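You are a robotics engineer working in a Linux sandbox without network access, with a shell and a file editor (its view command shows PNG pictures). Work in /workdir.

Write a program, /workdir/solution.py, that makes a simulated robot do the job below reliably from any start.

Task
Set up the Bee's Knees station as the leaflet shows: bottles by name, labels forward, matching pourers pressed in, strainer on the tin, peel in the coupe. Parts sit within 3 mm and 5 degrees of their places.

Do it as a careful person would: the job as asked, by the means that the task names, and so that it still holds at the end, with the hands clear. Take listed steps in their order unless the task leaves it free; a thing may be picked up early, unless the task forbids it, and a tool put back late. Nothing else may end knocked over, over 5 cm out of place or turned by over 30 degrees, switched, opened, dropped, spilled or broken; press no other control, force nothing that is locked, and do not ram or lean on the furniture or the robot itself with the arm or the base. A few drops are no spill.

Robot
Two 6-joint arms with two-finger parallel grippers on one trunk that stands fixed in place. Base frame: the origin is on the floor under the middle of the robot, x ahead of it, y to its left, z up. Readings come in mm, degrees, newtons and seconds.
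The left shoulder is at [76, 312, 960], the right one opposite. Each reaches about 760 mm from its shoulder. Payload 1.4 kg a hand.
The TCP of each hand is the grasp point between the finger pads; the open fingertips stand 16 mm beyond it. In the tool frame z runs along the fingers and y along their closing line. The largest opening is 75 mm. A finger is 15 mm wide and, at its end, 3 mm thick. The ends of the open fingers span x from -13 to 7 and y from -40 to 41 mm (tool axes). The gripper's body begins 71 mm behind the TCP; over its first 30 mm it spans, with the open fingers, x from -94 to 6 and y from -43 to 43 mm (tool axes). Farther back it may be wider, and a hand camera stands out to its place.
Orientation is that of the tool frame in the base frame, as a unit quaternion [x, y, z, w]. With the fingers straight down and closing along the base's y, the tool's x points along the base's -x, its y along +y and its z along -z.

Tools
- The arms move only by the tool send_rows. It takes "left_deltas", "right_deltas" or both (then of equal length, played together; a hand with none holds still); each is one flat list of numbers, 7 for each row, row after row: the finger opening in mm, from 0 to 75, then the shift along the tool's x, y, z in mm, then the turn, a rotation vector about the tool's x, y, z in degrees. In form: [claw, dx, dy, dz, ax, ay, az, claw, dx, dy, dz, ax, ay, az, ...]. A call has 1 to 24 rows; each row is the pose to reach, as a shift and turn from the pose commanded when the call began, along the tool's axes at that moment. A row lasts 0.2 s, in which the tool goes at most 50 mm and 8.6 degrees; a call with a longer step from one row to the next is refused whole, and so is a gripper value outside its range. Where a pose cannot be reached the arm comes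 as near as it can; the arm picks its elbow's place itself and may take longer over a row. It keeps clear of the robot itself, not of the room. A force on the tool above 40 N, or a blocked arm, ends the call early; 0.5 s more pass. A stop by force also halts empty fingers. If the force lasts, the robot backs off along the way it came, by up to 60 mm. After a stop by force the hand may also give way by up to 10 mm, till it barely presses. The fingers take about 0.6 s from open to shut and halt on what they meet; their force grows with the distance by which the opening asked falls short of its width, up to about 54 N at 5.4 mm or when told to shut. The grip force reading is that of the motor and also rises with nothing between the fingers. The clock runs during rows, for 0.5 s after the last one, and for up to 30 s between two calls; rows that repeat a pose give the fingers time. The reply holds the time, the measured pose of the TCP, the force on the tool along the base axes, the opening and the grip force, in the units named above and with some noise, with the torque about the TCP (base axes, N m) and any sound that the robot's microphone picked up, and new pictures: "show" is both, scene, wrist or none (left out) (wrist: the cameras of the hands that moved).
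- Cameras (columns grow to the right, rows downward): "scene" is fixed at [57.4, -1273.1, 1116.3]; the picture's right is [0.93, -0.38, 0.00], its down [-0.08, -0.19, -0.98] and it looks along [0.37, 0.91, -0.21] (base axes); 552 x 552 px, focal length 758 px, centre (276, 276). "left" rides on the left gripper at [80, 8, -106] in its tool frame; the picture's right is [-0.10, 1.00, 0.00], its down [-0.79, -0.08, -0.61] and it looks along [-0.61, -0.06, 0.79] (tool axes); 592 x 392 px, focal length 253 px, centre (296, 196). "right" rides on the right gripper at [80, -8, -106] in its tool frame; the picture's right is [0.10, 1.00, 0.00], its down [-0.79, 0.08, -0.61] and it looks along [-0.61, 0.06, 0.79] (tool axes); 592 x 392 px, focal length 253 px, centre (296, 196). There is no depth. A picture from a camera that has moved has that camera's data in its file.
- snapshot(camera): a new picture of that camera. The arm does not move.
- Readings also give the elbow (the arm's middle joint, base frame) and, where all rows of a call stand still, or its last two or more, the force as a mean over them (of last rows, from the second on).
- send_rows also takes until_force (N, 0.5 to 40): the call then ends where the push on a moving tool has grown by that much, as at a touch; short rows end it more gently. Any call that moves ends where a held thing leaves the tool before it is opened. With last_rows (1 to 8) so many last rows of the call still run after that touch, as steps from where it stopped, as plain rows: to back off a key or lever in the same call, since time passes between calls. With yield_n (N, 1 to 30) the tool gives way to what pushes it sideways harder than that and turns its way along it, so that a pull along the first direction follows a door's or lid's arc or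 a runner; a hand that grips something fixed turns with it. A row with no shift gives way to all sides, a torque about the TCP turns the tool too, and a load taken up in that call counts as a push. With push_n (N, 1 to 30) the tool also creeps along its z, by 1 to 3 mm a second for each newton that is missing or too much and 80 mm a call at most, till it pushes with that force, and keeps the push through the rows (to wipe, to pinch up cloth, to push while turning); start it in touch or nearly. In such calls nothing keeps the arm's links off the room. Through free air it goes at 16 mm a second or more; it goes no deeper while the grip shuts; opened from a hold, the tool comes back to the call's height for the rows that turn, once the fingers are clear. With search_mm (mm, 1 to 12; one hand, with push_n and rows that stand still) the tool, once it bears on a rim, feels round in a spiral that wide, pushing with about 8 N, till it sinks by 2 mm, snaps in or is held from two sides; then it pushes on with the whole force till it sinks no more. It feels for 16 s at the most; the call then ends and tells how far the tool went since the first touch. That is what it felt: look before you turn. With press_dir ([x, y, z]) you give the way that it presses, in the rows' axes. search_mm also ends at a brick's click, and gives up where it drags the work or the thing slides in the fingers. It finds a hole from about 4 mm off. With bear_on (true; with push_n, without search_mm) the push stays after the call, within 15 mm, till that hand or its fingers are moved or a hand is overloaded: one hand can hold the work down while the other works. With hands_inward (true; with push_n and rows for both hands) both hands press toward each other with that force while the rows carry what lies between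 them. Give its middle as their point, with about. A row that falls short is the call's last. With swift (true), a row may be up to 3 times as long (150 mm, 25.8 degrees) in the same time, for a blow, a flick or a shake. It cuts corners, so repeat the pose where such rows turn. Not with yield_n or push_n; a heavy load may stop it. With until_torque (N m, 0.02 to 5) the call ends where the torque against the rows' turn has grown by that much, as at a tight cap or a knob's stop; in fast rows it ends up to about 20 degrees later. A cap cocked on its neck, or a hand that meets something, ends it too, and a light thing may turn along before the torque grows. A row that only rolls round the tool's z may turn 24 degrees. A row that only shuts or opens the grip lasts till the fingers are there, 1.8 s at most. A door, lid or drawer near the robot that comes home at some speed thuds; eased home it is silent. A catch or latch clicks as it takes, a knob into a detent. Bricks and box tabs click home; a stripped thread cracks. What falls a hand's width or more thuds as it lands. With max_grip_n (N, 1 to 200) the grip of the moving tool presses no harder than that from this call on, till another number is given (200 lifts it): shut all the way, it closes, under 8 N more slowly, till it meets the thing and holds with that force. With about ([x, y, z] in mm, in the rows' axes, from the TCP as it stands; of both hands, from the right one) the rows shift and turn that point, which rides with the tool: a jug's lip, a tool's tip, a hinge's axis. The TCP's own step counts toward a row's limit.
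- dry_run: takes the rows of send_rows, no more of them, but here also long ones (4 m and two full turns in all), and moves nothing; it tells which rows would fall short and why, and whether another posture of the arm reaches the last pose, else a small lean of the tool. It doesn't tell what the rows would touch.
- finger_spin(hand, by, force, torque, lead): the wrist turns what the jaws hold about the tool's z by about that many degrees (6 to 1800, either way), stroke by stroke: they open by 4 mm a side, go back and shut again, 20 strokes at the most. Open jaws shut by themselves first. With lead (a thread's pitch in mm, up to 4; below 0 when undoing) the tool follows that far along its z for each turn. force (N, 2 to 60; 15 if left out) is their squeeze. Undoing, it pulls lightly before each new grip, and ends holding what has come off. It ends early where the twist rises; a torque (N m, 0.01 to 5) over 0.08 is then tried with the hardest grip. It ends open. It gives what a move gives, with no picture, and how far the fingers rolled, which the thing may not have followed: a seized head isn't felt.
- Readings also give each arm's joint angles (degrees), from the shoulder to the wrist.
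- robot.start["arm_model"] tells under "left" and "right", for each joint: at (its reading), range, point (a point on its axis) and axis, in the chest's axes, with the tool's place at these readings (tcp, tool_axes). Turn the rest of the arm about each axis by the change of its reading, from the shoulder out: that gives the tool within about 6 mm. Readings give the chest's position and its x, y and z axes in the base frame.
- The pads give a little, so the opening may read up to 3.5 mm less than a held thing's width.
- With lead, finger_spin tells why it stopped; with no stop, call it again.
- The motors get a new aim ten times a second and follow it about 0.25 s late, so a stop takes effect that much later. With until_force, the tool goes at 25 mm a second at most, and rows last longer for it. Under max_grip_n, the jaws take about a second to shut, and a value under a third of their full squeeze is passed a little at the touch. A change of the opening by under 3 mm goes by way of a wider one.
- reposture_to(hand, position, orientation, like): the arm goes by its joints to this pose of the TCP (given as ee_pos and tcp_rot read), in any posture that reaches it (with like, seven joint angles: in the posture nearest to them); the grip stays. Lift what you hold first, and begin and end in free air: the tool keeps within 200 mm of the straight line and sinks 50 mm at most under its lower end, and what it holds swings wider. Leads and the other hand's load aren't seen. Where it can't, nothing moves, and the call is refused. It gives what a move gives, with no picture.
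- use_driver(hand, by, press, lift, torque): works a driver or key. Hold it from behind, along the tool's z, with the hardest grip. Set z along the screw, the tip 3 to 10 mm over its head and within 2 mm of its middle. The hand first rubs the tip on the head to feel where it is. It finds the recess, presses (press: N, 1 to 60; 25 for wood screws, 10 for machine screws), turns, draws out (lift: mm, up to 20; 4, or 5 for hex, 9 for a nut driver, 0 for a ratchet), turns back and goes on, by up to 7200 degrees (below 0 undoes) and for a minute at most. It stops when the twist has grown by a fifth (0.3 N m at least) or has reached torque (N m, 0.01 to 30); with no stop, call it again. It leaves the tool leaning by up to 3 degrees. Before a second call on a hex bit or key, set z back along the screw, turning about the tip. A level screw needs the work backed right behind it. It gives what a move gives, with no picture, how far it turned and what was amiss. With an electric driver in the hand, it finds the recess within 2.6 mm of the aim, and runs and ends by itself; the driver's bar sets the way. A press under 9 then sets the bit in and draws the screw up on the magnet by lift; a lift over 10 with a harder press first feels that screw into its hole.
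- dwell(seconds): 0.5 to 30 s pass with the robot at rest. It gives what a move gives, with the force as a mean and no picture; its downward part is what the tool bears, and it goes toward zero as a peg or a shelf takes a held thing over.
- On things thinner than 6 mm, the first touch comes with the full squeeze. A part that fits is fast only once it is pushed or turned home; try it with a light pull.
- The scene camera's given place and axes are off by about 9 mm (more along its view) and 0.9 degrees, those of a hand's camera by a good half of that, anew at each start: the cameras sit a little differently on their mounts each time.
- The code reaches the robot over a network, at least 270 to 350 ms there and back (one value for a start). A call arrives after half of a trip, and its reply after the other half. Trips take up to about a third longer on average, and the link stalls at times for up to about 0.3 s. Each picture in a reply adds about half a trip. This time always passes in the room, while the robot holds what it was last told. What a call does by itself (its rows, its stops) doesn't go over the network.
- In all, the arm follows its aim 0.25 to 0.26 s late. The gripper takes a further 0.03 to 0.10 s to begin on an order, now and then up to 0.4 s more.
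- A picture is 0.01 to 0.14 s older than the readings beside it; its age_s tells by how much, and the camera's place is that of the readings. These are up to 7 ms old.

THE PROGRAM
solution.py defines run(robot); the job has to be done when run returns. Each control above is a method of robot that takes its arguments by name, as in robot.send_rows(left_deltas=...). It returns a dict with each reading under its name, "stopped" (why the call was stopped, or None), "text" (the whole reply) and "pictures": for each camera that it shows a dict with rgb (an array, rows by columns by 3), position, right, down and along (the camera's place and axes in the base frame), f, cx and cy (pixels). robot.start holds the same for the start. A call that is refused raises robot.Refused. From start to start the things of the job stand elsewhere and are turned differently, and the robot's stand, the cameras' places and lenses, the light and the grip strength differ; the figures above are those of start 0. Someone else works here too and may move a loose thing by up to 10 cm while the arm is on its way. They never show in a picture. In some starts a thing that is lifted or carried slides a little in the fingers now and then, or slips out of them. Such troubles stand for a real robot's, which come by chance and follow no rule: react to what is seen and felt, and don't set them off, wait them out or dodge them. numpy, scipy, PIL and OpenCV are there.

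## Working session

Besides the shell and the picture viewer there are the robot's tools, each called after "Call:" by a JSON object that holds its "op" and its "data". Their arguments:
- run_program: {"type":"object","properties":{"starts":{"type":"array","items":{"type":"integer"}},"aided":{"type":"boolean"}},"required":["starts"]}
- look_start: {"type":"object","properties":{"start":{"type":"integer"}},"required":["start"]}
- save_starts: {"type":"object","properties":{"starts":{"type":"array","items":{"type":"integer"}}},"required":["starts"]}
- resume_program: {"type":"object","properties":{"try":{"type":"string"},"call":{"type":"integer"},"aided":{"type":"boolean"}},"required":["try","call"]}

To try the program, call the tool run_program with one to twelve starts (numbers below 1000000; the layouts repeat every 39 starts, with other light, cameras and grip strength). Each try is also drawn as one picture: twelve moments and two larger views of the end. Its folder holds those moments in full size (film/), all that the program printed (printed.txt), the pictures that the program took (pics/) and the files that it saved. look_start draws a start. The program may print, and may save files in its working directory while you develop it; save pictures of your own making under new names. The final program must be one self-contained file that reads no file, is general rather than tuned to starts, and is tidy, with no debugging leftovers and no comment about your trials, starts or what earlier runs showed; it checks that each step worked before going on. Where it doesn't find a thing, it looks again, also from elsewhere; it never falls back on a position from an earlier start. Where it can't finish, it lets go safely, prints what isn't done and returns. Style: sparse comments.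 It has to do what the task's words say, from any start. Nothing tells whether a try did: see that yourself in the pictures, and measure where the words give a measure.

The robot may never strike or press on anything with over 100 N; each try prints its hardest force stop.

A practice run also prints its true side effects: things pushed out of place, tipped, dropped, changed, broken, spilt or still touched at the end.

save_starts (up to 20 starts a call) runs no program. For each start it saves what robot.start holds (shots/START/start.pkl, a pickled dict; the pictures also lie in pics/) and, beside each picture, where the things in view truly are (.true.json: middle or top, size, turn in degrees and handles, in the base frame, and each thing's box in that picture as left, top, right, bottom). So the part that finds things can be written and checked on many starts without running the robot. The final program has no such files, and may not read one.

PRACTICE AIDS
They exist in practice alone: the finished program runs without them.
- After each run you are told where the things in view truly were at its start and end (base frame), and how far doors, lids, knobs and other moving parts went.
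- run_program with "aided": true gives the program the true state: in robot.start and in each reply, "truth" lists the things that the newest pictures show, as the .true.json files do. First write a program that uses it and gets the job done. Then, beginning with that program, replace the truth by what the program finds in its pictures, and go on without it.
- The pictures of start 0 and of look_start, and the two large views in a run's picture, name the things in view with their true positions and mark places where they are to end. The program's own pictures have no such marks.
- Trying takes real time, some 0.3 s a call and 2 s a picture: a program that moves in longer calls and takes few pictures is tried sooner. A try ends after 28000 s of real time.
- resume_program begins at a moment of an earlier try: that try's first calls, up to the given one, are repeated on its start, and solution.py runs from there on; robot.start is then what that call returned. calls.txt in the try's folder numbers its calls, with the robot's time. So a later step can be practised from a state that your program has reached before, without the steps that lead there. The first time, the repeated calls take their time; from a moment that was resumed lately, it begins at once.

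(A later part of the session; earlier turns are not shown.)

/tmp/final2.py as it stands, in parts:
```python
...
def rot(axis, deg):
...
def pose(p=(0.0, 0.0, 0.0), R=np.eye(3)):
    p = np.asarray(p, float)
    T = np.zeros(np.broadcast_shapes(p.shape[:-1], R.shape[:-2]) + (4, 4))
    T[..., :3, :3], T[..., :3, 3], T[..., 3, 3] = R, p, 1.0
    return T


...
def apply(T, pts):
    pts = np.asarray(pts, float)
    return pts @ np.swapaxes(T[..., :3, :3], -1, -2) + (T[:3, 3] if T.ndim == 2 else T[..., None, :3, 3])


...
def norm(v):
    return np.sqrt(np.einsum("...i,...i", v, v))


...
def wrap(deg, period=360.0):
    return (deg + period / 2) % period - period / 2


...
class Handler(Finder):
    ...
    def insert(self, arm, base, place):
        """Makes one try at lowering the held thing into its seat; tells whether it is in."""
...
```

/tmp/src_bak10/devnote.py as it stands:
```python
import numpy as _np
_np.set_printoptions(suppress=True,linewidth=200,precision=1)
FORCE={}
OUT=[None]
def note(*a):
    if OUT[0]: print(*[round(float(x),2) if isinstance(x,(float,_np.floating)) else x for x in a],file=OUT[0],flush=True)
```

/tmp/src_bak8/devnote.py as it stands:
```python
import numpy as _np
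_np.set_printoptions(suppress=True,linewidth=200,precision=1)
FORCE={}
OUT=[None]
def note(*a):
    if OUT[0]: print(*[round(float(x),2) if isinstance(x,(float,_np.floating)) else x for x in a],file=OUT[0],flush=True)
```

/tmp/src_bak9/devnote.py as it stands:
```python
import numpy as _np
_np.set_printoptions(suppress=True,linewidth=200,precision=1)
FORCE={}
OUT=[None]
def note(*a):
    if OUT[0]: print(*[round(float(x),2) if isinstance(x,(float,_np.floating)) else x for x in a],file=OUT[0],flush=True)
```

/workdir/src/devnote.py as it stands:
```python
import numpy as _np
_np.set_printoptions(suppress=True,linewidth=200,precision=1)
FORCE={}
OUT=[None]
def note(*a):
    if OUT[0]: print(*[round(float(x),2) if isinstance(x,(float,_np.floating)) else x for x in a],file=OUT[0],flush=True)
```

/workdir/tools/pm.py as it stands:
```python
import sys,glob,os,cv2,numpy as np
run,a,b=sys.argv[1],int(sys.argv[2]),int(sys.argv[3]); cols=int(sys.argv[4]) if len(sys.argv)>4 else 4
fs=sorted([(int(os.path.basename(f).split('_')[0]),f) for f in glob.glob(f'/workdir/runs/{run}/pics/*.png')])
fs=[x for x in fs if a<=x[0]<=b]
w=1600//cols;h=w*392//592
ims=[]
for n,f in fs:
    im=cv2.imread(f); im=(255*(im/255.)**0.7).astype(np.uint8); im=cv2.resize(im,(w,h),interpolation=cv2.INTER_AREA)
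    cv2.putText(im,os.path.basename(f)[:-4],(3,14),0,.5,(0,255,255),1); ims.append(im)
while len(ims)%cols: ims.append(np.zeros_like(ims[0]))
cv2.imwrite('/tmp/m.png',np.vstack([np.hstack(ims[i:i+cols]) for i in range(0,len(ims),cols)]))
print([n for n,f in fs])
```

Call:
{"op": "run_program", "data": {"starts": [2043,2045,2047,2050,2052,2054,2057,2060,2063,2065]}}

```text
start 2043: the program ran to its end; ended at 2555 s after 1416 calls; force stops 0; side effects: none; picture: runs/049_start2043/film.png
truly, at the start (base frame, mm): station board middle [490.0, 2.0, 752.0], turned -102.0 degrees; gin service bottle middle [627.0, 290.0, 825.0], turned -108.0 degrees; lemon service bottle middle [519.0, 390.0, 825.0], turned 178.0 degrees; honey service bottle middle [545.0, 266.0, 825.0], turned 73.0 degrees; gold shaking tin middle [704.0, -324.0, 800.0], turned 175.0 degrees; gold strainer middle [477.0, -315.0, 746.0], turned -180.0 degrees; gold jigger middle [430.0, 242.0, 786.0], turned 55.0 degrees; service coupe middle [392.0, 372.0, 799.0], turned -67.0 degrees; lemon peel curl middle [449.0, -423.0, 752.0], turned -41.0 degrees; green pourer middle [519.0, -223.0, 788.0], turned -89.0 degrees; yellow pourer middle [449.0, -224.0, 788.0], turned -89.0 degrees; orange pourer middle [645.0, -324.0, 756.0], turned 20.0 degrees; peel dish middle [450.0, -421.0, 744.0], turned -61.0 degrees; sugar lump middle [430.0, 643.0, 752.0], turned -75.0 degrees; sugar dish middle [430.0, 660.0, 744.0], turned -90.0 degrees; sugar lump middle [430.0, 677.0, 752.0], turned -105.0 degrees
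truly, at the end (base frame, mm): station board middle [490.0, 2.0, 752.0], turned -102.0 degrees; gin service bottle middle [564.0, 83.0, 834.0], turned -103.0 degrees; lemon service bottle middle [544.0, -9.0, 834.0], turned -101.0 degrees; honey service bottle middle [525.0, -104.0, 834.0], turned -102.0 degrees; gold shaking tin middle [462.0, 106.0, 809.0], turned -152.0 degrees; gold strainer middle [469.0, 142.0, 865.0], turned 77.0 degrees; gold jigger middle [442.0, 13.0, 795.0], turned 153.0 degrees; service coupe middle [422.0, -80.0, 808.0], turned -140.0 degrees; lemon peel curl middle [422.0, -80.0, 829.0], turned 79.0 degrees; green pourer middle [564.0, 84.0, 943.0], turned -104.0 degrees; yellow pourer middle [544.0, -8.0, 943.0], turned -99.0 degrees; orange pourer middle [525.0, -103.0, 943.0], turned -102.0 degrees; sugar lump middle [430.0, 643.0, 752.0], turned -75.0 degrees; peel dish middle [450.0, -421.0, 744.0], turned -61.0 degrees; sugar dish middle [430.0, 660.0, 744.0], turned -90.0 degrees
The station is set up.

start 2045: the program ran to its end; ended at 2590 s after 1371 calls; force stops 0; side effects: none; picture: runs/049_start2045/film.png
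truly, at the start (base frame, mm): station board middle [468.0, -1.0, 752.0], turned -89.0 degrees; gin service bottle middle [613.0, 277.0, 825.0], turned 171.0 degrees; lemon service bottle middle [535.0, 406.0, 825.0], turned -105.0 degrees; honey service bottle middle [489.0, 243.0, 825.0], turned 148.0 degrees; gold shaking tin middle [722.0, -362.0, 800.0], turned 92.0 degrees; gold strainer middle [572.0, -360.0, 746.0], turned -155.0 degrees; gold jigger middle [407.0, 202.0, 786.0], turned 158.0 degrees; service coupe middle [414.0, 425.0, 799.0], turned -177.0 degrees; lemon peel curl middle [428.0, -330.0, 752.0], turned -48.0 degrees; green pourer middle [466.0, -214.0, 788.0], turned -94.0 degrees; yellow pourer middle [396.0, -209.0, 788.0], turned -94.0 degrees; orange pourer middle [535.0, -219.0, 788.0], turned -94.0 degrees; sugar lump middle [430.0, 643.0, 752.0], turned -75.0 degrees; sugar dish middle [430.0, 660.0, 744.0], turned -90.0 degrees; sugar lump middle [430.0, 677.0, 752.0], turned -105.0 degrees; peel dish middle [430.0, -328.0, 744.0], turned -68.0 degrees
truly, at the end (base frame, mm): station board middle [468.0, -1.0, 752.0], turned -89.0 degrees; gin service bottle middle [522.0, 94.0, 834.0], turned -89.0 degrees; lemon service bottle middle [525.0, -2.0, 834.0], turned -90.0 degrees; honey service bottle middle [527.0, -96.0, 834.0], turned -89.0 degrees; gold shaking tin middle [418.0, 94.0, 809.0], turned 152.0 degrees; gold strainer middle [418.0, 130.0, 865.0], turned 90.0 degrees; gold jigger middle [418.0, 0.0, 795.0], turned -142.0 degrees; service coupe middle [419.0, -96.0, 808.0], turned 112.0 degrees; green pourer middle [522.0, 95.0, 943.0], turned -90.0 degrees; yellow pourer middle [525.0, -1.0, 943.0], turned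 -88.0 degrees; orange pourer middle [527.0, -95.0, 943.0], turned -88.0 degrees; peel dish middle [430.0, -328.0, 744.0], turned -68.0 degrees
The station is set up.

start 2047: the program ran to its end; ended at 2367 s after 1275 calls; force stops 0; side effects: none; picture: runs/049_start2047/film.png
truly, at the start (base frame, mm): station board middle [458.0, 17.0, 752.0], turned -91.0 degrees; gin service bottle middle [591.0, 279.0, 825.0], turned -9.0 degrees; lemon service bottle middle [582.0, 377.0, 825.0], turned -44.0 degrees; honey service bottle middle [466.0, 267.0, 825.0], turned -90.0 degrees; gold shaking tin middle [646.0, -331.0, 800.0], turned 131.0 degrees; gold strainer middle [395.0, -311.0, 746.0], turned 0.0 degrees; gold jigger middle [368.0, 223.0, 786.0], turned 35.0 degrees; service coupe middle [391.0, 384.0, 799.0], turned -107.0 degrees; lemon peel curl middle [380.0, -449.0, 752.0], turned -87.0 degrees; green pourer middle [450.0, -209.0, 788.0], turned -90.0 degrees; yellow pourer middle [334.0, -196.0, 782.0], turned 13.0 degrees; orange pourer middle [583.0, -232.0, 754.0], turned 54.0 degrees; peel dish middle [382.0, -449.0, 744.0], turned -107.0 degrees; pourer holder middle [450.0, -210.0, 752.0], turned -90.0 degrees; cobbler cap middle [380.0, -730.0, 752.0], turned -90.0 degrees; cobbler tin middle [470.0, -780.0, 795.0], turned -90.0 degrees
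truly, at the end (base frame, mm): station board middle [458.0, 17.0, 752.0], turned -91.0 degrees; gin service bottle middle [516.0, 111.0, 834.0], turned -91.0 degrees; lemon service bottle middle [513.0, 16.0, 834.0], turned -92.0 degrees; honey service bottle middle [512.0, -80.0, 834.0], turned -91.0 degrees; gold shaking tin middle [411.0, 114.0, 809.0], turned -174.0 degrees; gold strainer middle [411.0, 152.0, 865.0], turned 89.0 degrees; gold jigger middle [407.0, 20.0, 795.0], turned -37.0 degrees; service coupe middle [407.0, -78.0, 808.0], turned 142.0 degrees; lemon peel curl middle [407.0, -77.0, 829.0], turned 88.0 degrees; green pourer middle [516.0, 112.0, 943.0], turned -91.0 degrees; yellow pourer middle [513.0, 17.0, 943.0], turned -93.0 degrees; orange pourer middle [512.0, -79.0, 943.0], turned -90.0 degrees; peel dish middle [382.0, -449.0, 744.0], turned -107.0 degrees; cobbler cap middle [380.0, -730.0, 752.0], turned -90.0 degrees
The station is set up.

start 2050: the program ran to its end; ended at 2805 s after 1507 calls; force stops 0; side effects: none; picture: runs/049_start2050/film.png
truly, at the start (base frame, mm): station board middle [402.0, -52.0, 752.0], turned -95.0 degrees; gin service bottle middle [531.0, 271.0, 825.0], turned 117.0 degrees; lemon service bottle middle [540.0, 361.0, 825.0], turned 74.0 degrees; honey service bottle middle [444.0, 182.0, 825.0], turned 18.0 degrees; gold shaking tin middle [581.0, -361.0, 800.0], turned -53.0 degrees; gold strainer middle [434.0, -356.0, 746.0], turned -173.0 degrees; gold jigger middle [289.0, 199.0, 786.0], turned 164.0 degrees; service coupe middle [386.0, 335.0, 799.0], turned -73.0 degrees; lemon peel curl middle [297.0, -375.0, 752.0], turned -73.0 degrees; green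 pourer middle [400.0, -259.0, 788.0], turned -90.0 degrees; yellow pourer middle [271.0, -251.0, 782.0], turned -141.0 degrees; orange pourer middle [544.0, -268.0, 755.0], turned 89.0 degrees; pourer holder middle [400.0, -260.0, 752.0], turned -90.0 degrees; peel dish middle [299.0, -374.0, 744.0], turned -93.0 degrees; station leaflet middle [634.0, -50.0, 873.0], turned -90.0 degrees
truly, at the end (base frame, mm): station board middle [402.0, -51.0, 752.0], turned -95.0 degrees; gin service bottle middle [466.0, 38.0, 834.0], turned -95.0 degrees; lemon service bottle middle [459.0, -56.0, 834.0], turned -95.0 degrees; honey service bottle middle [449.0, -151.0, 834.0], turned -95.0 degrees; gold shaking tin middle [362.0, 47.0, 809.0], turned 12.0 degrees; gold strainer middle [365.0, 85.0, 865.0], turned 84.0 degrees; gold jigger middle [353.0, -47.0, 795.0], turned 179.0 degrees; service coupe middle [343.0, -141.0, 808.0], turned 172.0 degrees; lemon peel curl middle [344.0, -141.0, 829.0], turned 86.0 degrees; green pourer middle [466.0, 39.0, 943.0], turned -95.0 degrees; yellow pourer middle [459.0, -55.0, 943.0], turned -94.0 degrees; orange pourer middle [449.0, -150.0, 943.0], turned -94.0 degrees; sugar lump middle [330.0, 593.0, 752.0], turned -75.0 degrees; peel dish middle [299.0, -374.0, 744.0], turned -93.0 degrees; sugar lump middle [330.0, 627.0, 752.0], turned -105.0 degrees; sugar dish middle [330.0, 610.0, 744.0], turned -90.0 degrees
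The station is set up.

start 2052: the program ran to its end; ended at 2918 s after 1551 calls; force stops 0; side effects: none; picture: runs/049_start2052/film.png
truly, at the start (base frame, mm): station board middle [455.0, -100.0, 752.0], turned -90.0 degrees; gin service bottle middle [530.0, 127.0, 825.0], turned 8.0 degrees; lemon service bottle middle [549.0, 319.0, 825.0], turned -8.0 degrees; honey service bottle middle [448.0, 116.0, 825.0], turned -122.0 degrees; gold shaking tin middle [562.0, -438.0, 800.0], turned -178.0 degrees; gold strainer middle [411.0, -397.0, 746.0], turned 174.0 degrees; gold jigger middle [380.0, 352.0, 786.0], turned 14.0 degrees; service coupe middle [427.0, 236.0, 799.0], turned 102.0 degrees; lemon peel curl middle [471.0, -537.0, 752.0], turned -81.0 degrees; green pourer middle [423.0, -302.0, 788.0], turned -91.0 degrees; yellow pourer middle [321.0, -235.0, 782.0], turned -173.0 degrees; orange pourer middle [493.0, -303.0, 788.0], turned -91.0 degrees; pourer holder middle [422.0, -303.0, 752.0], turned -91.0 degrees; station leaflet middle [684.0, -100.0, 873.0], turned -90.0 degrees
truly, at the end (base frame, mm): station board middle [455.0, -100.0, 752.0], turned -90.0 degrees; gin service bottle middle [512.0, -5.0, 834.0], turned -89.0 degrees; lemon service bottle middle [510.0, -101.0, 834.0], turned -90.0 degrees; honey service bottle middle [510.0, -196.0, 834.0], turned -90.0 degrees; gold shaking tin middle [406.0, -5.0, 809.0], turned -130.0 degrees; gold strainer middle [407.0, 34.0, 865.0], turned 90.0 degrees; gold jigger middle [405.0, -101.0, 795.0], turned -10.0 degrees; service coupe middle [405.0, -194.0, 808.0], turned 103.0 degrees; lemon peel curl middle [406.0, -193.0, 829.0], turned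 91.0 degrees; green pourer middle [512.0, -4.0, 943.0], turned -89.0 degrees; yellow pourer middle [510.0, -100.0, 943.0], turned -89.0 degrees; orange pourer middle [510.0, -195.0, 943.0], turned -87.0 degrees; sugar lump middle [380.0, 543.0, 752.0], turned -75.0 degrees; sugar lump middle [380.0, 577.0, 752.0], turned -105.0 degrees; sugar dish middle [380.0, 560.0, 744.0], turned -90.0 degrees; fountain finial middle [460.0, 640.0, 756.0], turned -90.0 degrees
The station is set up.

start 2054: the program ran to its end; ended at 2667 s after 1443 calls; force stops 0; side effects: none; picture: runs/049_start2054/film.png
truly, at the start (base frame, mm): station board middle [380.0, -47.0, 752.0], turned -86.0 degrees; gin service bottle middle [545.0, 206.0, 825.0], turned -97.0 degrees; lemon service bottle middle [453.0, 325.0, 825.0], turned 2.0 degrees; honey service bottle middle [388.0, 176.0, 825.0], turned -96.0 degrees; gold shaking tin middle [637.0, -445.0, 800.0], turned -13.0 degrees; gold strainer middle [377.0, -365.0, 746.0], turned -180.0 degrees; gold jigger middle [372.0, 252.0, 786.0], turned -82.0 degrees; service coupe middle [335.0, 392.0, 799.0], turned 110.0 degrees; lemon peel curl middle [391.0, -464.0, 752.0], turned -62.0 degrees; green pourer middle [400.0, -259.0, 788.0], turned -90.0 degrees; yellow pourer middle [283.0, -266.0, 782.0], turned 23.0 degrees; orange pourer middle [481.0, -373.0, 754.0], turned 2.0 degrees; pourer holder middle [400.0, -260.0, 752.0], turned -90.0 degrees; station leaflet middle [614.0, -49.0, 873.0], turned -90.0 degrees
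truly, at the end (base frame, mm): station board middle [380.0, -47.0, 752.0], turned -86.0 degrees; gin service bottle middle [428.0, 53.0, 834.0], turned -86.0 degrees; lemon service bottle middle [436.0, -44.0, 834.0], turned -86.0 degrees; honey service bottle middle [441.0, -137.0, 834.0], turned -86.0 degrees; gold shaking tin middle [324.0, 46.0, 809.0], turned 73.0 degrees; gold strainer middle [322.0, 82.0, 865.0], turned 94.0 degrees; gold jigger middle [330.0, -50.0, 795.0], turned -148.0 degrees; service coupe middle [336.0, -145.0, 808.0], turned -42.0 degrees; lemon peel curl middle [337.0, -146.0, 829.0], turned 94.0 degrees; green pourer middle [428.0, 54.0, 943.0], turned -87.0 degrees; yellow pourer middle [435.0, -43.0, 943.0], turned -84.0 degrees; orange pourer middle [441.0, -136.0, 943.0], turned -85.0 degrees; peel dish middle [393.0, -463.0, 744.0], turned -82.0 degrees
The station is set up.

start 2057: the program ran to its end; ended at 2803 s after 1532 calls; force stops 0; side effects: none; picture: runs/049_start2057/film.png
truly, at the start (base frame, mm): station board middle [351.0, -13.0, 752.0], turned -90.0 degrees; gin service bottle middle [528.0, 327.0, 825.0], turned -148.0 degrees; lemon service bottle middle [487.0, 445.0, 825.0], turned -87.0 degrees; honey service bottle middle [356.0, 205.0, 825.0], turned 65.0 degrees; gold shaking tin middle [586.0, -309.0, 800.0], turned 87.0 degrees; gold strainer middle [448.0, -407.0, 746.0], turned -60.0 degrees; gold jigger middle [321.0, 289.0, 786.0], turned 99.0 degrees; service coupe middle [335.0, 430.0, 799.0], turned 73.0 degrees; lemon peel curl middle [259.0, -413.0, 752.0], turned -58.0 degrees; green pourer middle [350.0, -209.0, 788.0], turned -90.0 degrees; yellow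 pourer middle [280.0, -209.0, 788.0], turned -90.0 degrees; orange pourer middle [324.0, -266.0, 782.0], turned -173.0 degrees; peel dish middle [261.0, -412.0, 744.0], turned -78.0 degrees; pourer holder middle [350.0, -210.0, 752.0], turned -90.0 degrees; station leaflet middle [578.0, -42.0, 873.0], turned -89.0 degrees; cobbler cap middle [280.0, -730.0, 752.0], turned -90.0 degrees
truly, at the end (base frame, mm): station board middle [351.0, -13.0, 752.0], turned -90.0 degrees; gin service bottle middle [408.0, 81.0, 834.0], turned -91.0 degrees; lemon service bottle middle [408.0, -14.0, 834.0], turned -89.0 degrees; honey service bottle middle [408.0, -108.0, 834.0], turned -91.0 degrees; gold shaking tin middle [302.0, 82.0, 809.0], turned 113.0 degrees; gold strainer middle [303.0, 119.0, 865.0], turned 90.0 degrees; gold jigger middle [301.0, -12.0, 795.0], turned 98.0 degrees; service coupe middle [300.0, -108.0, 808.0], turned -36.0 degrees; lemon peel curl middle [299.0, -107.0, 829.0], turned 89.0 degrees; green pourer middle [408.0, 82.0, 943.0], turned -91.0 degrees; yellow pourer middle [408.0, -13.0, 943.0], turned -91.0 degrees; orange pourer middle [408.0, -107.0, 943.0], turned -90.0 degrees; sugar lump middle [280.0, 643.0, 752.0], turned -75.0 degrees; peel dish middle [261.0, -412.0, 744.0], turned -78.0 degrees; sugar dish middle [280.0, 660.0, 744.0], turned -90.0 degrees; cobbler cap middle [280.0, -730.0, 752.0], turned -90.0 degrees
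The station is set up.

start 2060: the program ran to its end; ended at 2386 s after 1277 calls; force stops 0; side effects: none; picture: runs/049_start2060/film.png
truly, at the start (base frame, mm): station board middle [386.0, -56.0, 752.0], turned -86.0 degrees; gin service bottle middle [535.0, 257.0, 825.0], turned 92.0 degrees; lemon service bottle middle [469.0, 386.0, 825.0], turned 35.0 degrees; honey service bottle middle [444.0, 268.0, 825.0], turned -166.0 degrees; gold shaking tin middle [609.0, -342.0, 800.0], turned -18.0 degrees; gold strainer middle [377.0, -365.0, 746.0], turned -180.0 degrees; gold jigger middle [367.0, 164.0, 786.0], turned 71.0 degrees; service coupe middle [337.0, 269.0, 799.0], turned 14.0 degrees; lemon peel curl middle [379.0, -505.0, 752.0], turned -58.0 degrees; green pourer middle [395.0, -268.0, 788.0], turned -92.0 degrees; yellow pourer middle [325.0, -266.0, 788.0], turned -92.0 degrees; orange pourer middle [465.0, -271.0, 788.0], turned -92.0 degrees; sugar lump middle [330.0, 593.0, 752.0], turned -75.0 degrees; sugar dish middle [330.0, 610.0, 744.0], turned -90.0 degrees; sugar lump middle [330.0, 627.0, 752.0], turned -105.0 degrees; pourer holder middle [395.0, -269.0, 752.0], turned -92.0 degrees
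truly, at the end (base frame, mm): station board middle [386.0, -56.0, 752.0], turned -86.0 degrees; gin service bottle middle [435.0, 42.0, 834.0], turned -84.0 degrees; lemon service bottle middle [443.0, -51.0, 834.0], turned -86.0 degrees; honey service bottle middle [448.0, -147.0, 834.0], turned -85.0 degrees; gold shaking tin middle [330.0, 34.0, 809.0], turned 38.0 degrees; gold strainer middle [327.0, 71.0, 865.0], turned 94.0 degrees; gold jigger middle [336.0, -60.0, 795.0], turned -35.0 degrees; service coupe middle [342.0, -154.0, 808.0], turned -119.0 degrees; lemon peel curl middle [342.0, -154.0, 828.0], turned 92.0 degrees; green pourer middle [434.0, 43.0, 943.0], turned -86.0 degrees; yellow pourer middle [442.0, -50.0, 943.0], turned -83.0 degrees; orange pourer middle [448.0, -146.0, 943.0], turned -86.0 degrees; sugar dish middle [330.0, 610.0, 744.0], turned -90.0 degrees; peel dish middle [381.0, -504.0, 744.0], turned -78.0 degrees
The station is set up.

start 2063: the program ran to its end; ended at 2681 s after 1461 calls; force stops 0; side effects: none; picture: runs/049_start2063/film.png
truly, at the start (base frame, mm): station board middle [458.0, -71.0, 752.0], turned -86.0 degrees; gin service bottle middle [549.0, 212.0, 825.0], turned -67.0 degrees; lemon service bottle middle [537.0, 292.0, 825.0], turned 83.0 degrees; honey service bottle middle [440.0, 147.0, 825.0], turned -4.0 degrees; gold shaking tin middle [639.0, -467.0, 800.0], turned 104.0 degrees; gold strainer middle [427.0, -415.0, 746.0], turned -180.0 degrees; gold jigger middle [345.0, 186.0, 786.0], turned 53.0 degrees; service coupe middle [418.0, 304.0, 799.0], turned -135.0 degrees; lemon peel curl middle [393.0, -517.0, 752.0], turned -105.0 degrees; green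 pourer middle [452.0, -314.0, 788.0], turned -84.0 degrees; yellow pourer middle [319.0, -338.0, 782.0], turned 176.0 degrees; orange pourer middle [522.0, -307.0, 788.0], turned -84.0 degrees; peel dish middle [395.0, -517.0, 744.0], turned -125.0 degrees; sugar lump middle [380.0, 543.0, 752.0], turned -75.0 degrees; sugar lump middle [380.0, 577.0, 752.0], turned -105.0 degrees; sugar dish middle [380.0, 560.0, 744.0], turned -90.0 degrees
truly, at the end (base frame, mm): station board middle [458.0, -71.0, 752.0], turned -86.0 degrees; gin service bottle middle [507.0, 26.0, 834.0], turned -87.0 degrees; lemon service bottle middle [513.0, -66.0, 834.0], turned -87.0 degrees; honey service bottle middle [520.0, -163.0, 834.0], turned -87.0 degrees; gold shaking tin middle [402.0, 21.0, 809.0], turned 166.0 degrees; gold strainer middle [401.0, 58.0, 865.0], turned 94.0 degrees; gold jigger middle [409.0, -75.0, 795.0], turned 58.0 degrees; service coupe middle [415.0, -170.0, 808.0], turned 120.0 degrees; lemon peel curl middle [416.0, -171.0, 829.0], turned 93.0 degrees; green pourer middle [507.0, 27.0, 943.0], turned -86.0 degrees; yellow pourer middle [513.0, -66.0, 943.0], turned -87.0 degrees; orange pourer middle [520.0, -162.0, 943.0], turned -86.0 degrees; sugar lump middle [380.0, 543.0, 752.0], turned -75.0 degrees; sugar dish middle [380.0, 560.0, 744.0], turned -90.0 degrees; peel dish middle [395.0, -517.0, 744.0], turned -125.0 degrees; key holder middle [370.0, 740.0, 749.0], turned -90.0 degrees
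The station is set up.

start 2065: the program ran to its end; ended at 2493 s after 1382 calls; force stops 0; side effects: none; picture: runs/049_start2065/film.png
truly, at the start (base frame, mm): station board middle [407.0, -43.0, 752.0], turned -84.0 degrees; gin service bottle middle [597.0, 222.0, 825.0], turned 34.0 degrees; lemon service bottle middle [476.0, 349.0, 825.0], turned 52.0 degrees; honey service bottle middle [465.0, 252.0, 825.0], turned -30.0 degrees; gold shaking tin middle [513.0, -390.0, 800.0], turned 99.0 degrees; gold strainer middle [377.0, -365.0, 746.0], turned -180.0 degrees; gold jigger middle [374.0, 201.0, 786.0], turned 39.0 degrees; service coupe middle [336.0, 386.0, 799.0], turned -55.0 degrees; lemon peel curl middle [407.0, -477.0, 752.0], turned -93.0 degrees; green pourer middle [366.0, -258.0, 788.0], turned -96.0 degrees; yellow pourer middle [296.0, -250.0, 788.0], turned -96.0 degrees; orange pourer middle [436.0, -266.0, 788.0], turned -96.0 degrees; pourer holder middle [366.0, -259.0, 752.0], turned -96.0 degrees; sugar lump middle [330.0, 593.0, 752.0], turned -75.0 degrees; sugar dish middle [330.0, 610.0, 744.0], turned -90.0 degrees; sugar lump middle [330.0, 627.0, 752.0], turned -105.0 degrees
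truly, at the end (base frame, mm): station board middle [407.0, -43.0, 752.0], turned -84.0 degrees; gin service bottle middle [453.0, 58.0, 834.0], turned -85.0 degrees; lemon service bottle middle [463.0, -38.0, 834.0], turned -84.0 degrees; honey service bottle middle [472.0, -134.0, 834.0], turned -84.0 degrees; gold shaking tin middle [348.0, 47.0, 809.0], turned 159.0 degrees; gold strainer middle [345.0, 85.0, 865.0], turned 96.0 degrees; gold jigger middle [357.0, -48.0, 795.0], turned -110.0 degrees; service coupe middle [367.0, -144.0, 808.0], turned 152.0 degrees; lemon peel curl middle [368.0, -144.0, 829.0], turned 95.0 degrees; green pourer middle [453.0, 59.0, 943.0], turned -84.0 degrees; yellow pourer middle [463.0, -37.0, 943.0], turned -84.0 degrees; orange pourer middle [472.0, -133.0, 943.0], turned -84.0 degrees; sugar lump middle [330.0, 593.0, 752.0], turned -75.0 degrees; sugar lump middle [330.0, 627.0, 752.0], turned -105.0 degrees; sugar dish middle [330.0, 610.0, 744.0], turned -90.0 degrees; peel dish middle [409.0, -476.0, 744.0], turned -113.0 degrees
The station is set up.
```

```bash
cd /workdir; cat > /tmp/e49.py <<'E'
import sys;sys.path.insert(0,'/workdir/tools')
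from st import *
# board gin lemon honey tin strainer jigger coupe peel green yellow orange : x y yaw
R={2043:"490 2 -102|564 83 -103|544 -9 -101|525 -104 -102|462 106 0|469 142 77|442 13 0|422 -80 0|422 -80 79|564 84 -104|544 -8 -99|525 -103 -102",
2045:"468 -1 -89|522 94 -89|525 -2 -90|527 -96 -89|418 94 0|418 130 90|418 0 0|419 -96 0|nan nan nan|522 95 -90|525 -1 -88|527 -95 -88",
2047:"458 17 -91|516 111 -91|513 16 -92|512 -80 -91|411 114 0|411 152 89|407 20 0|407 -78 0|407 -77 88|516 112 -91|513 17 -93|512 -79 -90",
2050:"402 -51 -95|466 38 -95|459 -56 -95|449 -151 -95|362 47 0|365 85 84|353 -47 0|343 -141 0|344 -141 86|466 39 -95|459 -55 -94|449 -150 -94",
2052:"455 -100 -90|512 -5 -89|510 -101 -90|510 -196 -90|406 -5 0|407 34 90|405 -101 0|405 -194 0|406 -193 91|512 -4 -89|510 -100 -89|510 -195 -87",
2054:"380 -47 -86|428 53 -86|436 -44 -86|441 -137 -86|324 46 0|322 82 94|330 -50 0|336 -145 0|337 -146 94|428 54 -87|435 -43 -84|441 -136 -85",
2057:"351 -13 -90|408 81 -91|408 -14 -89|408 -108 -91|302 82 0|303 119 90|301 -12 0|300 -108 0|299 -107 89|408 82 -91|408 -13 -91|408 -107 -90",
2060:"386 -56 -86|435 42 -84|443 -51 -86|448 -147 -85|330 34 0|327 71 94|336 -60 0|342 -154 0|342 -154 92|434 43 -86|442 -50 -83|448 -146 -86",
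2063:"458 -71 -86|507 26 -87|513 -66 -87|520 -163 -87|402 21 0|401 58 94|409 -75 0|415 -170 0|416 -171 93|507 27 -86|513 -66 -87|520 -162 -86",
2065:"407 -43 -84|453 58 -85|463 -38 -84|472 -134 -84|348 47 0|345 85 96|357 -48 0|367 -144 0|368 -144 95|453 59 -84|463 -37 -84|472 -133 -84"}
G=[('gin',-95,56,0),('lem',0,56,0),('hon',95,56,0),('tin',-95,-50,None),('str',-132.5,-50,180),('jig',0,-50,None),('cou',95,-50,None),('pee',95,-50,180),('gre',-96,56,0),('yel',-1,56,0),('ora',94,56,0)]
for s,t in R.items():
    a=np.array([[float(x) for x in p.split()] for p in t.split('|')]);B=pose([*a[0,:2],0],rot('z',a[0,2]))
    print(s,' '.join(f"{n} {norm(apply(B,(x,y,0))[:2]-r[:2]):.1f}"+('' if w is None else f"/{wrap(r[2]-a[0,2]-w):.0f}") for (n,x,y,w),r in zip(G,a[1:])))
E
python /tmp/e49.py; for r in runs/049*; do echo $r $(grep repost $r/calls.txt | awk '{print $1}'); done; ls runs/049_start2045/pics | grep png | sort -n | tail -14 | tr '\n' ' '
```

```text
2043 gin 0.6/-1 lem 1.0/1 hon 1.4/0 tin 1.3 str 0.4/-1 jig 1.1 cou 0.8 pee 0.8/1 gre 0.8/-2 yel 1.2/3 ora 1.4/0
2045 gin 1.0/0 lem 2.2/-1 hon 1.7/0 tin 1.9 str 2.4/-1 jig 1.9 cou 1.1 pee nan/nan gre 1.0/-1 yel 2.2/1 ora 1.7/1
2047 gin 0.4/0 lem 1.0/-1 hon 1.1/0 tin 1.8 str 1.8/0 jig 2.4 cou 1.1 pee 0.7/-1 gre 0.3/0 yel 1.0/-2 ora 1.1/1
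2050 gin 0.8/0 lem 1.2/0 hon 0.7/0 tin 1.8 str 1.3/-1 jig 0.9 cou 1.0 pee 0.3/1 gre 0.8/0 yel 1.1/1 ora 0.8/1
2052 gin 1.0/1 lem 1.4/0 hon 1.4/0 tin 1.0 str 2.5/0 jig 1.0 cou 1.0 pee 2.2/1 gre 1.0/1 yel 1.4/1 ora 1.4/3
2054 gin 1.8/0 lem 0.9/0 hon 1.7/0 tin 1.8 str 1.2/0 jig 0.5 cou 0.8 pee 0.8/0 gre 1.8/-1 yel 1.2/2 ora 1.7/1
2057 gin 1.4/-1 lem 1.4/1 hon 1.0/-1 tin 1.0 str 2.1/0 jig 1.0 cou 1.0 pee 2.2/-1 gre 1.4/-1 yel 1.4/-1 ora 1.0/0
2060 gin 0.7/2 lem 1.6/0 hon 0.5/1 tin 1.4 str 1.7/0 jig 0.5 cou 0.8 pee 0.8/-2 gre 1.3/0 yel 1.1/3 ora 0.4/0
2063 gin 1.7/-1 lem 1.4/-1 hon 1.2/-1 tin 0.9 str 2.1/0 jig 1.0 cou 0.8 pee 2.1/-1 gre 1.7/0 yel 0.8/-1 ora 1.2/0
2065 gin 0.7/-1 lem 0.9/0 hon 2.5/0 tin 1.0 str 2.1/0 jig 0.4 cou 1.3 pee 1.5/-1 gre 0.8/0 yel 0.9/0 ora 2.4/0
runs/049_start2043
runs/049_start2045
runs/049_start2047
runs/049_start2050
runs/049_start2052 180
runs/049_start2054
runs/049_start2057
runs/049_start2060
runs/049_start2063 325 863 922
runs/049_start2065 1043
1376_right.png 1384_left.png 1388_left.png 1391_left.png 1394_right.png 1409_right.png 1413_right.png 1417_right.png 1422_left.png 1425_left.png 1429_left.png 1434_right.png 1437_right.png 1440_right.png 
```

View /workdir/runs/049_start2045/film.png

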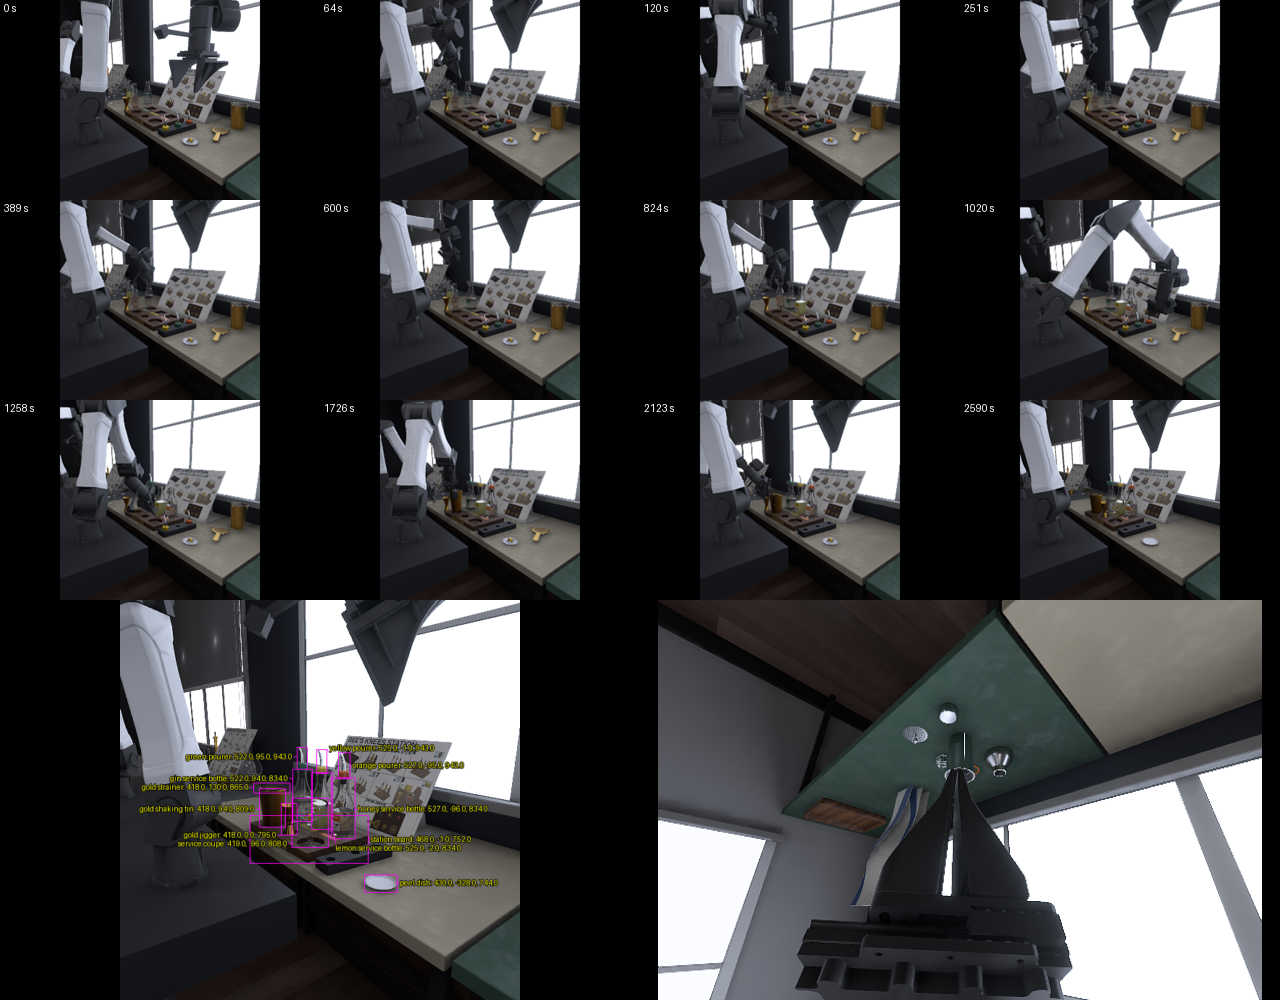

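```bash
cd /workdir && cmp solution.py /tmp/final2.py && echo same && python tools/pm.py 049_start2045 1409 1440 3; ls runs/049_start2045/pics | tail -30; cat runs/049_start2045/printed.txt | tail -20
```

```text
same
[1409, 1413, 1417, 1422, 1425, 1429, 1434, 1437, 1440]
915_right.json
915_right.png
932_right.json
932_right.png
935_right.json
935_right.png
940_right.json
940_right.png
944_right.json
944_right.png
948_right.json
948_right.png
953_right.json
953_right.png
956_right.json
956_right.png
960_right.json
960_right.png
964_right.json
964_right.png
974_right.json
974_right.png
983_left.json
983_left.png
987_left.json
987_left.png
992_left.json
992_left.png
994_right.json
994_right.png
The station is set up.
```

View /tmp/m.png

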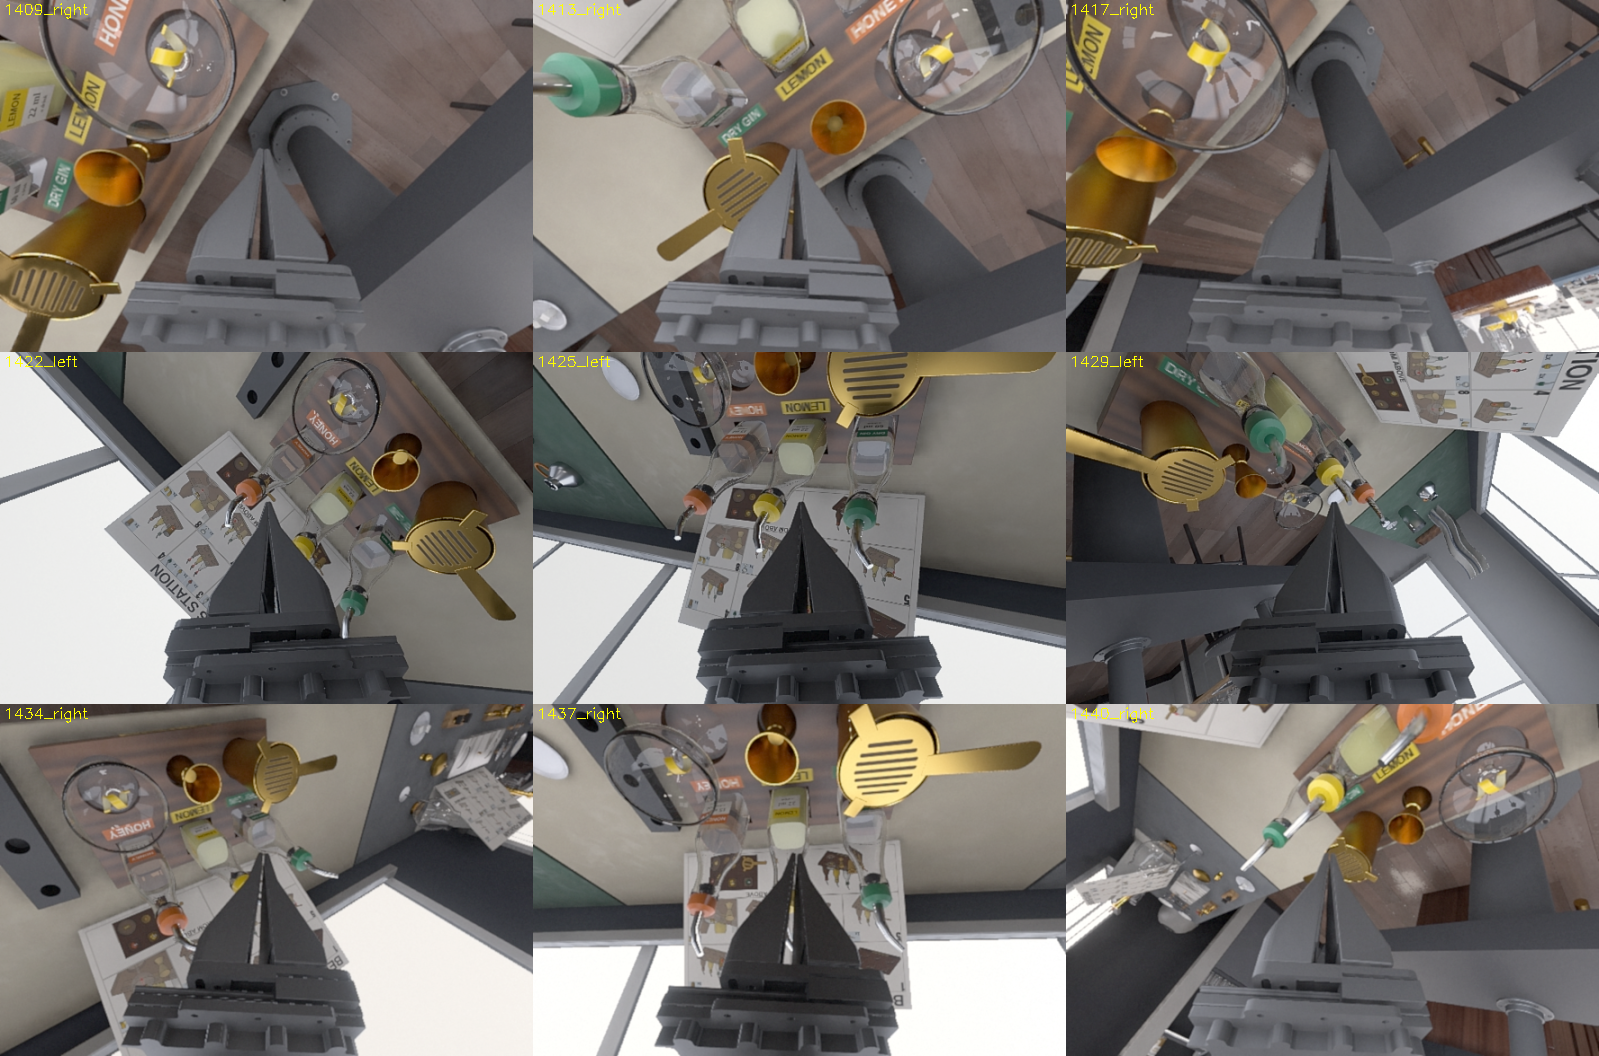

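```bash
cd /workdir && cat tools/al.py | head -40; for p in "2052 180" "2063 325" "2063 863" "2063 922" "2065 1043"; do set -- $p; echo "=== $1 call $2"; awk -v a=$(($2-8)) -v b=$(($2+8)) '{n=$1+0} n>=a && n<=b' runs/049_start$1/calls.txt | cut -c1-170; done
```

```text
import sys,glob,os
run,a,b=sys.argv[1],int(sys.argv[2]),int(sys.argv[3])
ns=sorted(int(os.path.basename(f).split('_')[0]) for f in glob.glob(f'/workdir/runs/{run}/pics/*.png'))
ns=[n for n in ns if n>0]
L=[l.split() for l in open(f'/workdir/runs/{run}/calls.txt') if l[0].isdigit()]
sn=[i for i,l in enumerate(L) if l[3]=='snapshot']
print(len(ns),len(sn))
m=dict(zip(sn[::-1],ns[::-1]))
ia=[i for i in m if m[i]==a][0]; ib=[i for i in m if m[i]==b][0]
print(' | '.join(f"{L[i][0]} {float(L[i][1])-float(L[i-1][1]):.1f} {L[i][3][:4]}{' '+str(m[i]) if i in m else ''}" for i in range(ia,ib+1)))
=== 2052 call 180
172 357.9 s send_rows
173 359.5 s send_rows
174 361.3 s send_rows
175 362.6 s send_rows
176 363.8 s send_rows
177 364.8 s send_rows
178 366.6 s send_rows
179 368.9 s send_rows
180 369.9 s reposture_to
181 373.7 s send_rows
182 377.6 s send_rows
183 382.8 s send_rows
184 384.1 s dwell
185 384.4 s snapshot
186 387.5 s send_rows
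187 388.8 s dwell
188 389.2 s snapshot
=== 2063 call 325
317 640.3 s send_rows
318 642.0 s send_rows
319 643.6 s send_rows
320 645.5 s send_rows
321 646.8 s send_rows
322 647.8 s send_rows
323 649.7 s send_rows
324 651.8 s send_rows
325 652.8 s reposture_to
326 656.5 s send_rows
327 660.2 s send_rows
328 664.6 s send_rows
329 665.9 s dwell
330 666.3 s snapshot
331 669.8 s send_rows
332 671.2 s dwell
333 671.5 s snapshot
=== 2063 call 863
855 1625.1 s send_rows
856 1626.7 s send_rows
857 1627.8 s send_rows
858 1629.1 s send_rows
859 1630.3 s send_rows
860 1631.7 s dwell
861 1632.1 s snapshot
862 1635.5 s send_rows
863 1636.7 s reposture_to
864 1640.3 s send_rows
865 1641.7 s dwell
866 1642.0 s snapshot
867 1644.5 s send_rows
868 1647.5 s send_rows
869 1648.9 s dwell
870 1649.5 s snapshot
871 1653.1 s send_rows
=== 2063 call 922
914 1728.1 s send_rows
915 1729.8 s send_rows
916 1730.9 s send_rows
917 1732.2 s send_rows
918 1733.5 s send_rows
919 1734.5 s send_rows
920 1736.2 s send_rows
921 1738.5 s send_rows
922 1739.6 s reposture_to
923 1742.7 s send_rows
924 1744.1 s dwell
925 1744.4 s snapshot
926 1747.3 s send_rows
927 1751.1 s send_rows
928 1752.5 s dwell
929 1752.9 s snapshot
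930 1756.2 s send_rows
=== 2065 call 1043
1035 1860.2 s send_rows
1036 1862.2 s send_rows
1037 1863.2 s send_rows
1038 1864.4 s send_rows
1039 1865.7 s send_rows
1040 1867.0 s dwell
1041 1867.3 s snapshot
1042 1870.7 s send_rows
1043 1871.9 s reposture_to
1044 1874.5 s send_rows
1045 1876.9 s send_rows
1046 1878.2 s dwell
1047 1878.5 s snapshot
1048 1881.2 s send_rows
1049 1882.5 s dwell
1050 1882.8 s snapshot
1051 1886.2 s send_rows
```

```bash
cd /workdir && grep -n "reposture_to" -B25 -A12 solution.py | sed -n 1,140p; sed -n 1,80p tools/st.py
```

```text
1076-        rows = np.c_[np.full(len(steps), self.claw), steps[:, :3, 3], logrot(steps[:, :3, :3])]
1077-        try:
1078-            reply = self.robot.send_rows(**{self.hand + "_deltas": rows.ravel().tolist()}, **options)
1079-        except self.robot.Refused as refusal:
1080-            raise Trouble(f"a move was refused: {refusal}") from None
1081-        self.read(reply)
1082-        self.command = poses[-1]
1083-        fault = reply["stopped"] or next((key for key in reply if "out of reach" in key), None)
1084-        astray = 0.0 if wanted is None else norm((links(self.hand, wanted)[-1] - self.reading(reply))[:3, 3])
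1085-        thing = self.held
1086-        if thing and self.width < 0.4 * self.grasp.width:
1087-            self.held, self.dropped, self.load = None, thing, 0.0
1088-        elif astray > 15 + 30 * self.load:
1089-            fault = fault or "it is off its way"
1090-        if fault:
1091-            self.command, self.target, self.lag, self.adrift = self.reading(reply), self.tool(), np.zeros(6), True
1092-        if thing is not self.held:
1093-            raise Slip(f"the {thing.name} slipped out of the fingers")
1094-        if fault:
1095-            raise Trouble(f"the {self.hand} arm stopped: {fault}")
1096-
1097-    def travel(self, nodes):
1098-        """Goes through free air, from node to node of a route."""
1099-        if self.adrift:
1100-            try:
1101:                self.read(self.robot.reposture_to(hand=self.hand, position=self.command[:3, 3].tolist(),
1102-                                                  orientation=Rot.from_matrix(self.command[:3, :3]).as_quat().tolist()))
1103-                self.adrift = False
1104-            except self.robot.Refused:
1105-                pass
1106-        (shift, turn), self.trail = (24.0, 6.0) if self.held else (38.0, 7.5), nodes[:-1]
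1107-        for a, b in zip(nodes, nodes[1:]):
1108-            poses = links(self.hand, from_chart(np.linspace(a, b, 31)))[-1]
1109-            steps = offset(poses[:-1], poses[1:])
1110-            done = np.r_[0, np.maximum(norm(steps[:, :3]) / shift, norm(steps[:, 3:]) / turn).cumsum()]
1111-            ends = np.linspace(0, done[-1], int(done[-1] / 20) + 2)
1112-            for begin, end in zip(ends, ends[1:]):
1113-                rows = np.arange(int(end - begin) + 4) + 1
import os,sys;os.environ["OPENBLAS_NUM_THREADS"]="1";sys.path.insert(0,'/workdir/tools')
from dbg import *
from station import *
import devnote
Grasp.__new__.__defaults__=(0.,)
def state(run,n):
    class U(pickle.Unpickler):
        def persistent_load(s,k): return None if k=='robot' else globals()[k]
    return U(open(f'/workdir/runs/{run}/state{n}.pkl','rb')).load()[0]
def verbose(): devnote.OUT[0]=sys.stdout
import json,glob
def pic_view(run,n,board=None):
    f=glob.glob(f'/workdir/runs/{run}/pics/{n:03d}_*.png')[0];j=json.load(open(f[:-4]+'.json'))
    j['rgb']=cv2.imread(f)[:,:,::-1].copy();j['gains']=1.
    hand='left' if 'left' in f else 'right';s=SIDE[hand]
    mount=pose([80,8*s,-106],np.array([[-.1*s,1,0],[-.79,-.08*s,-.61],[-.61,-.06*s,.79]]).T)
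    u,_,vt=np.linalg.svd(mount[:3,:3]);mount[:3,:3]=u@vt
    v=View(j,camera_pose(j),np.zeros((6,6)),own_hulls(mount,0),NOS);v.n=n
    if board is not None:
        L=lever(board.pose[:3,3]-v.pose[:3,3])
        S=L@spread(6,6,6,3,3,3)@L.T
        fit=max((best_fit(board.shape,board.pose,S,[v],[]) for _ in range(3)),key=lambda f:f.evidence)
        v.pose=board.pose@inv(fit.pose)@v.pose;v.q=fit.quality;v.seen=fit.seen
        L=lever(v.pose[:3,3]-board.pose[:3,3]);v.cov=L@fit.cov@L.T
    return v
```

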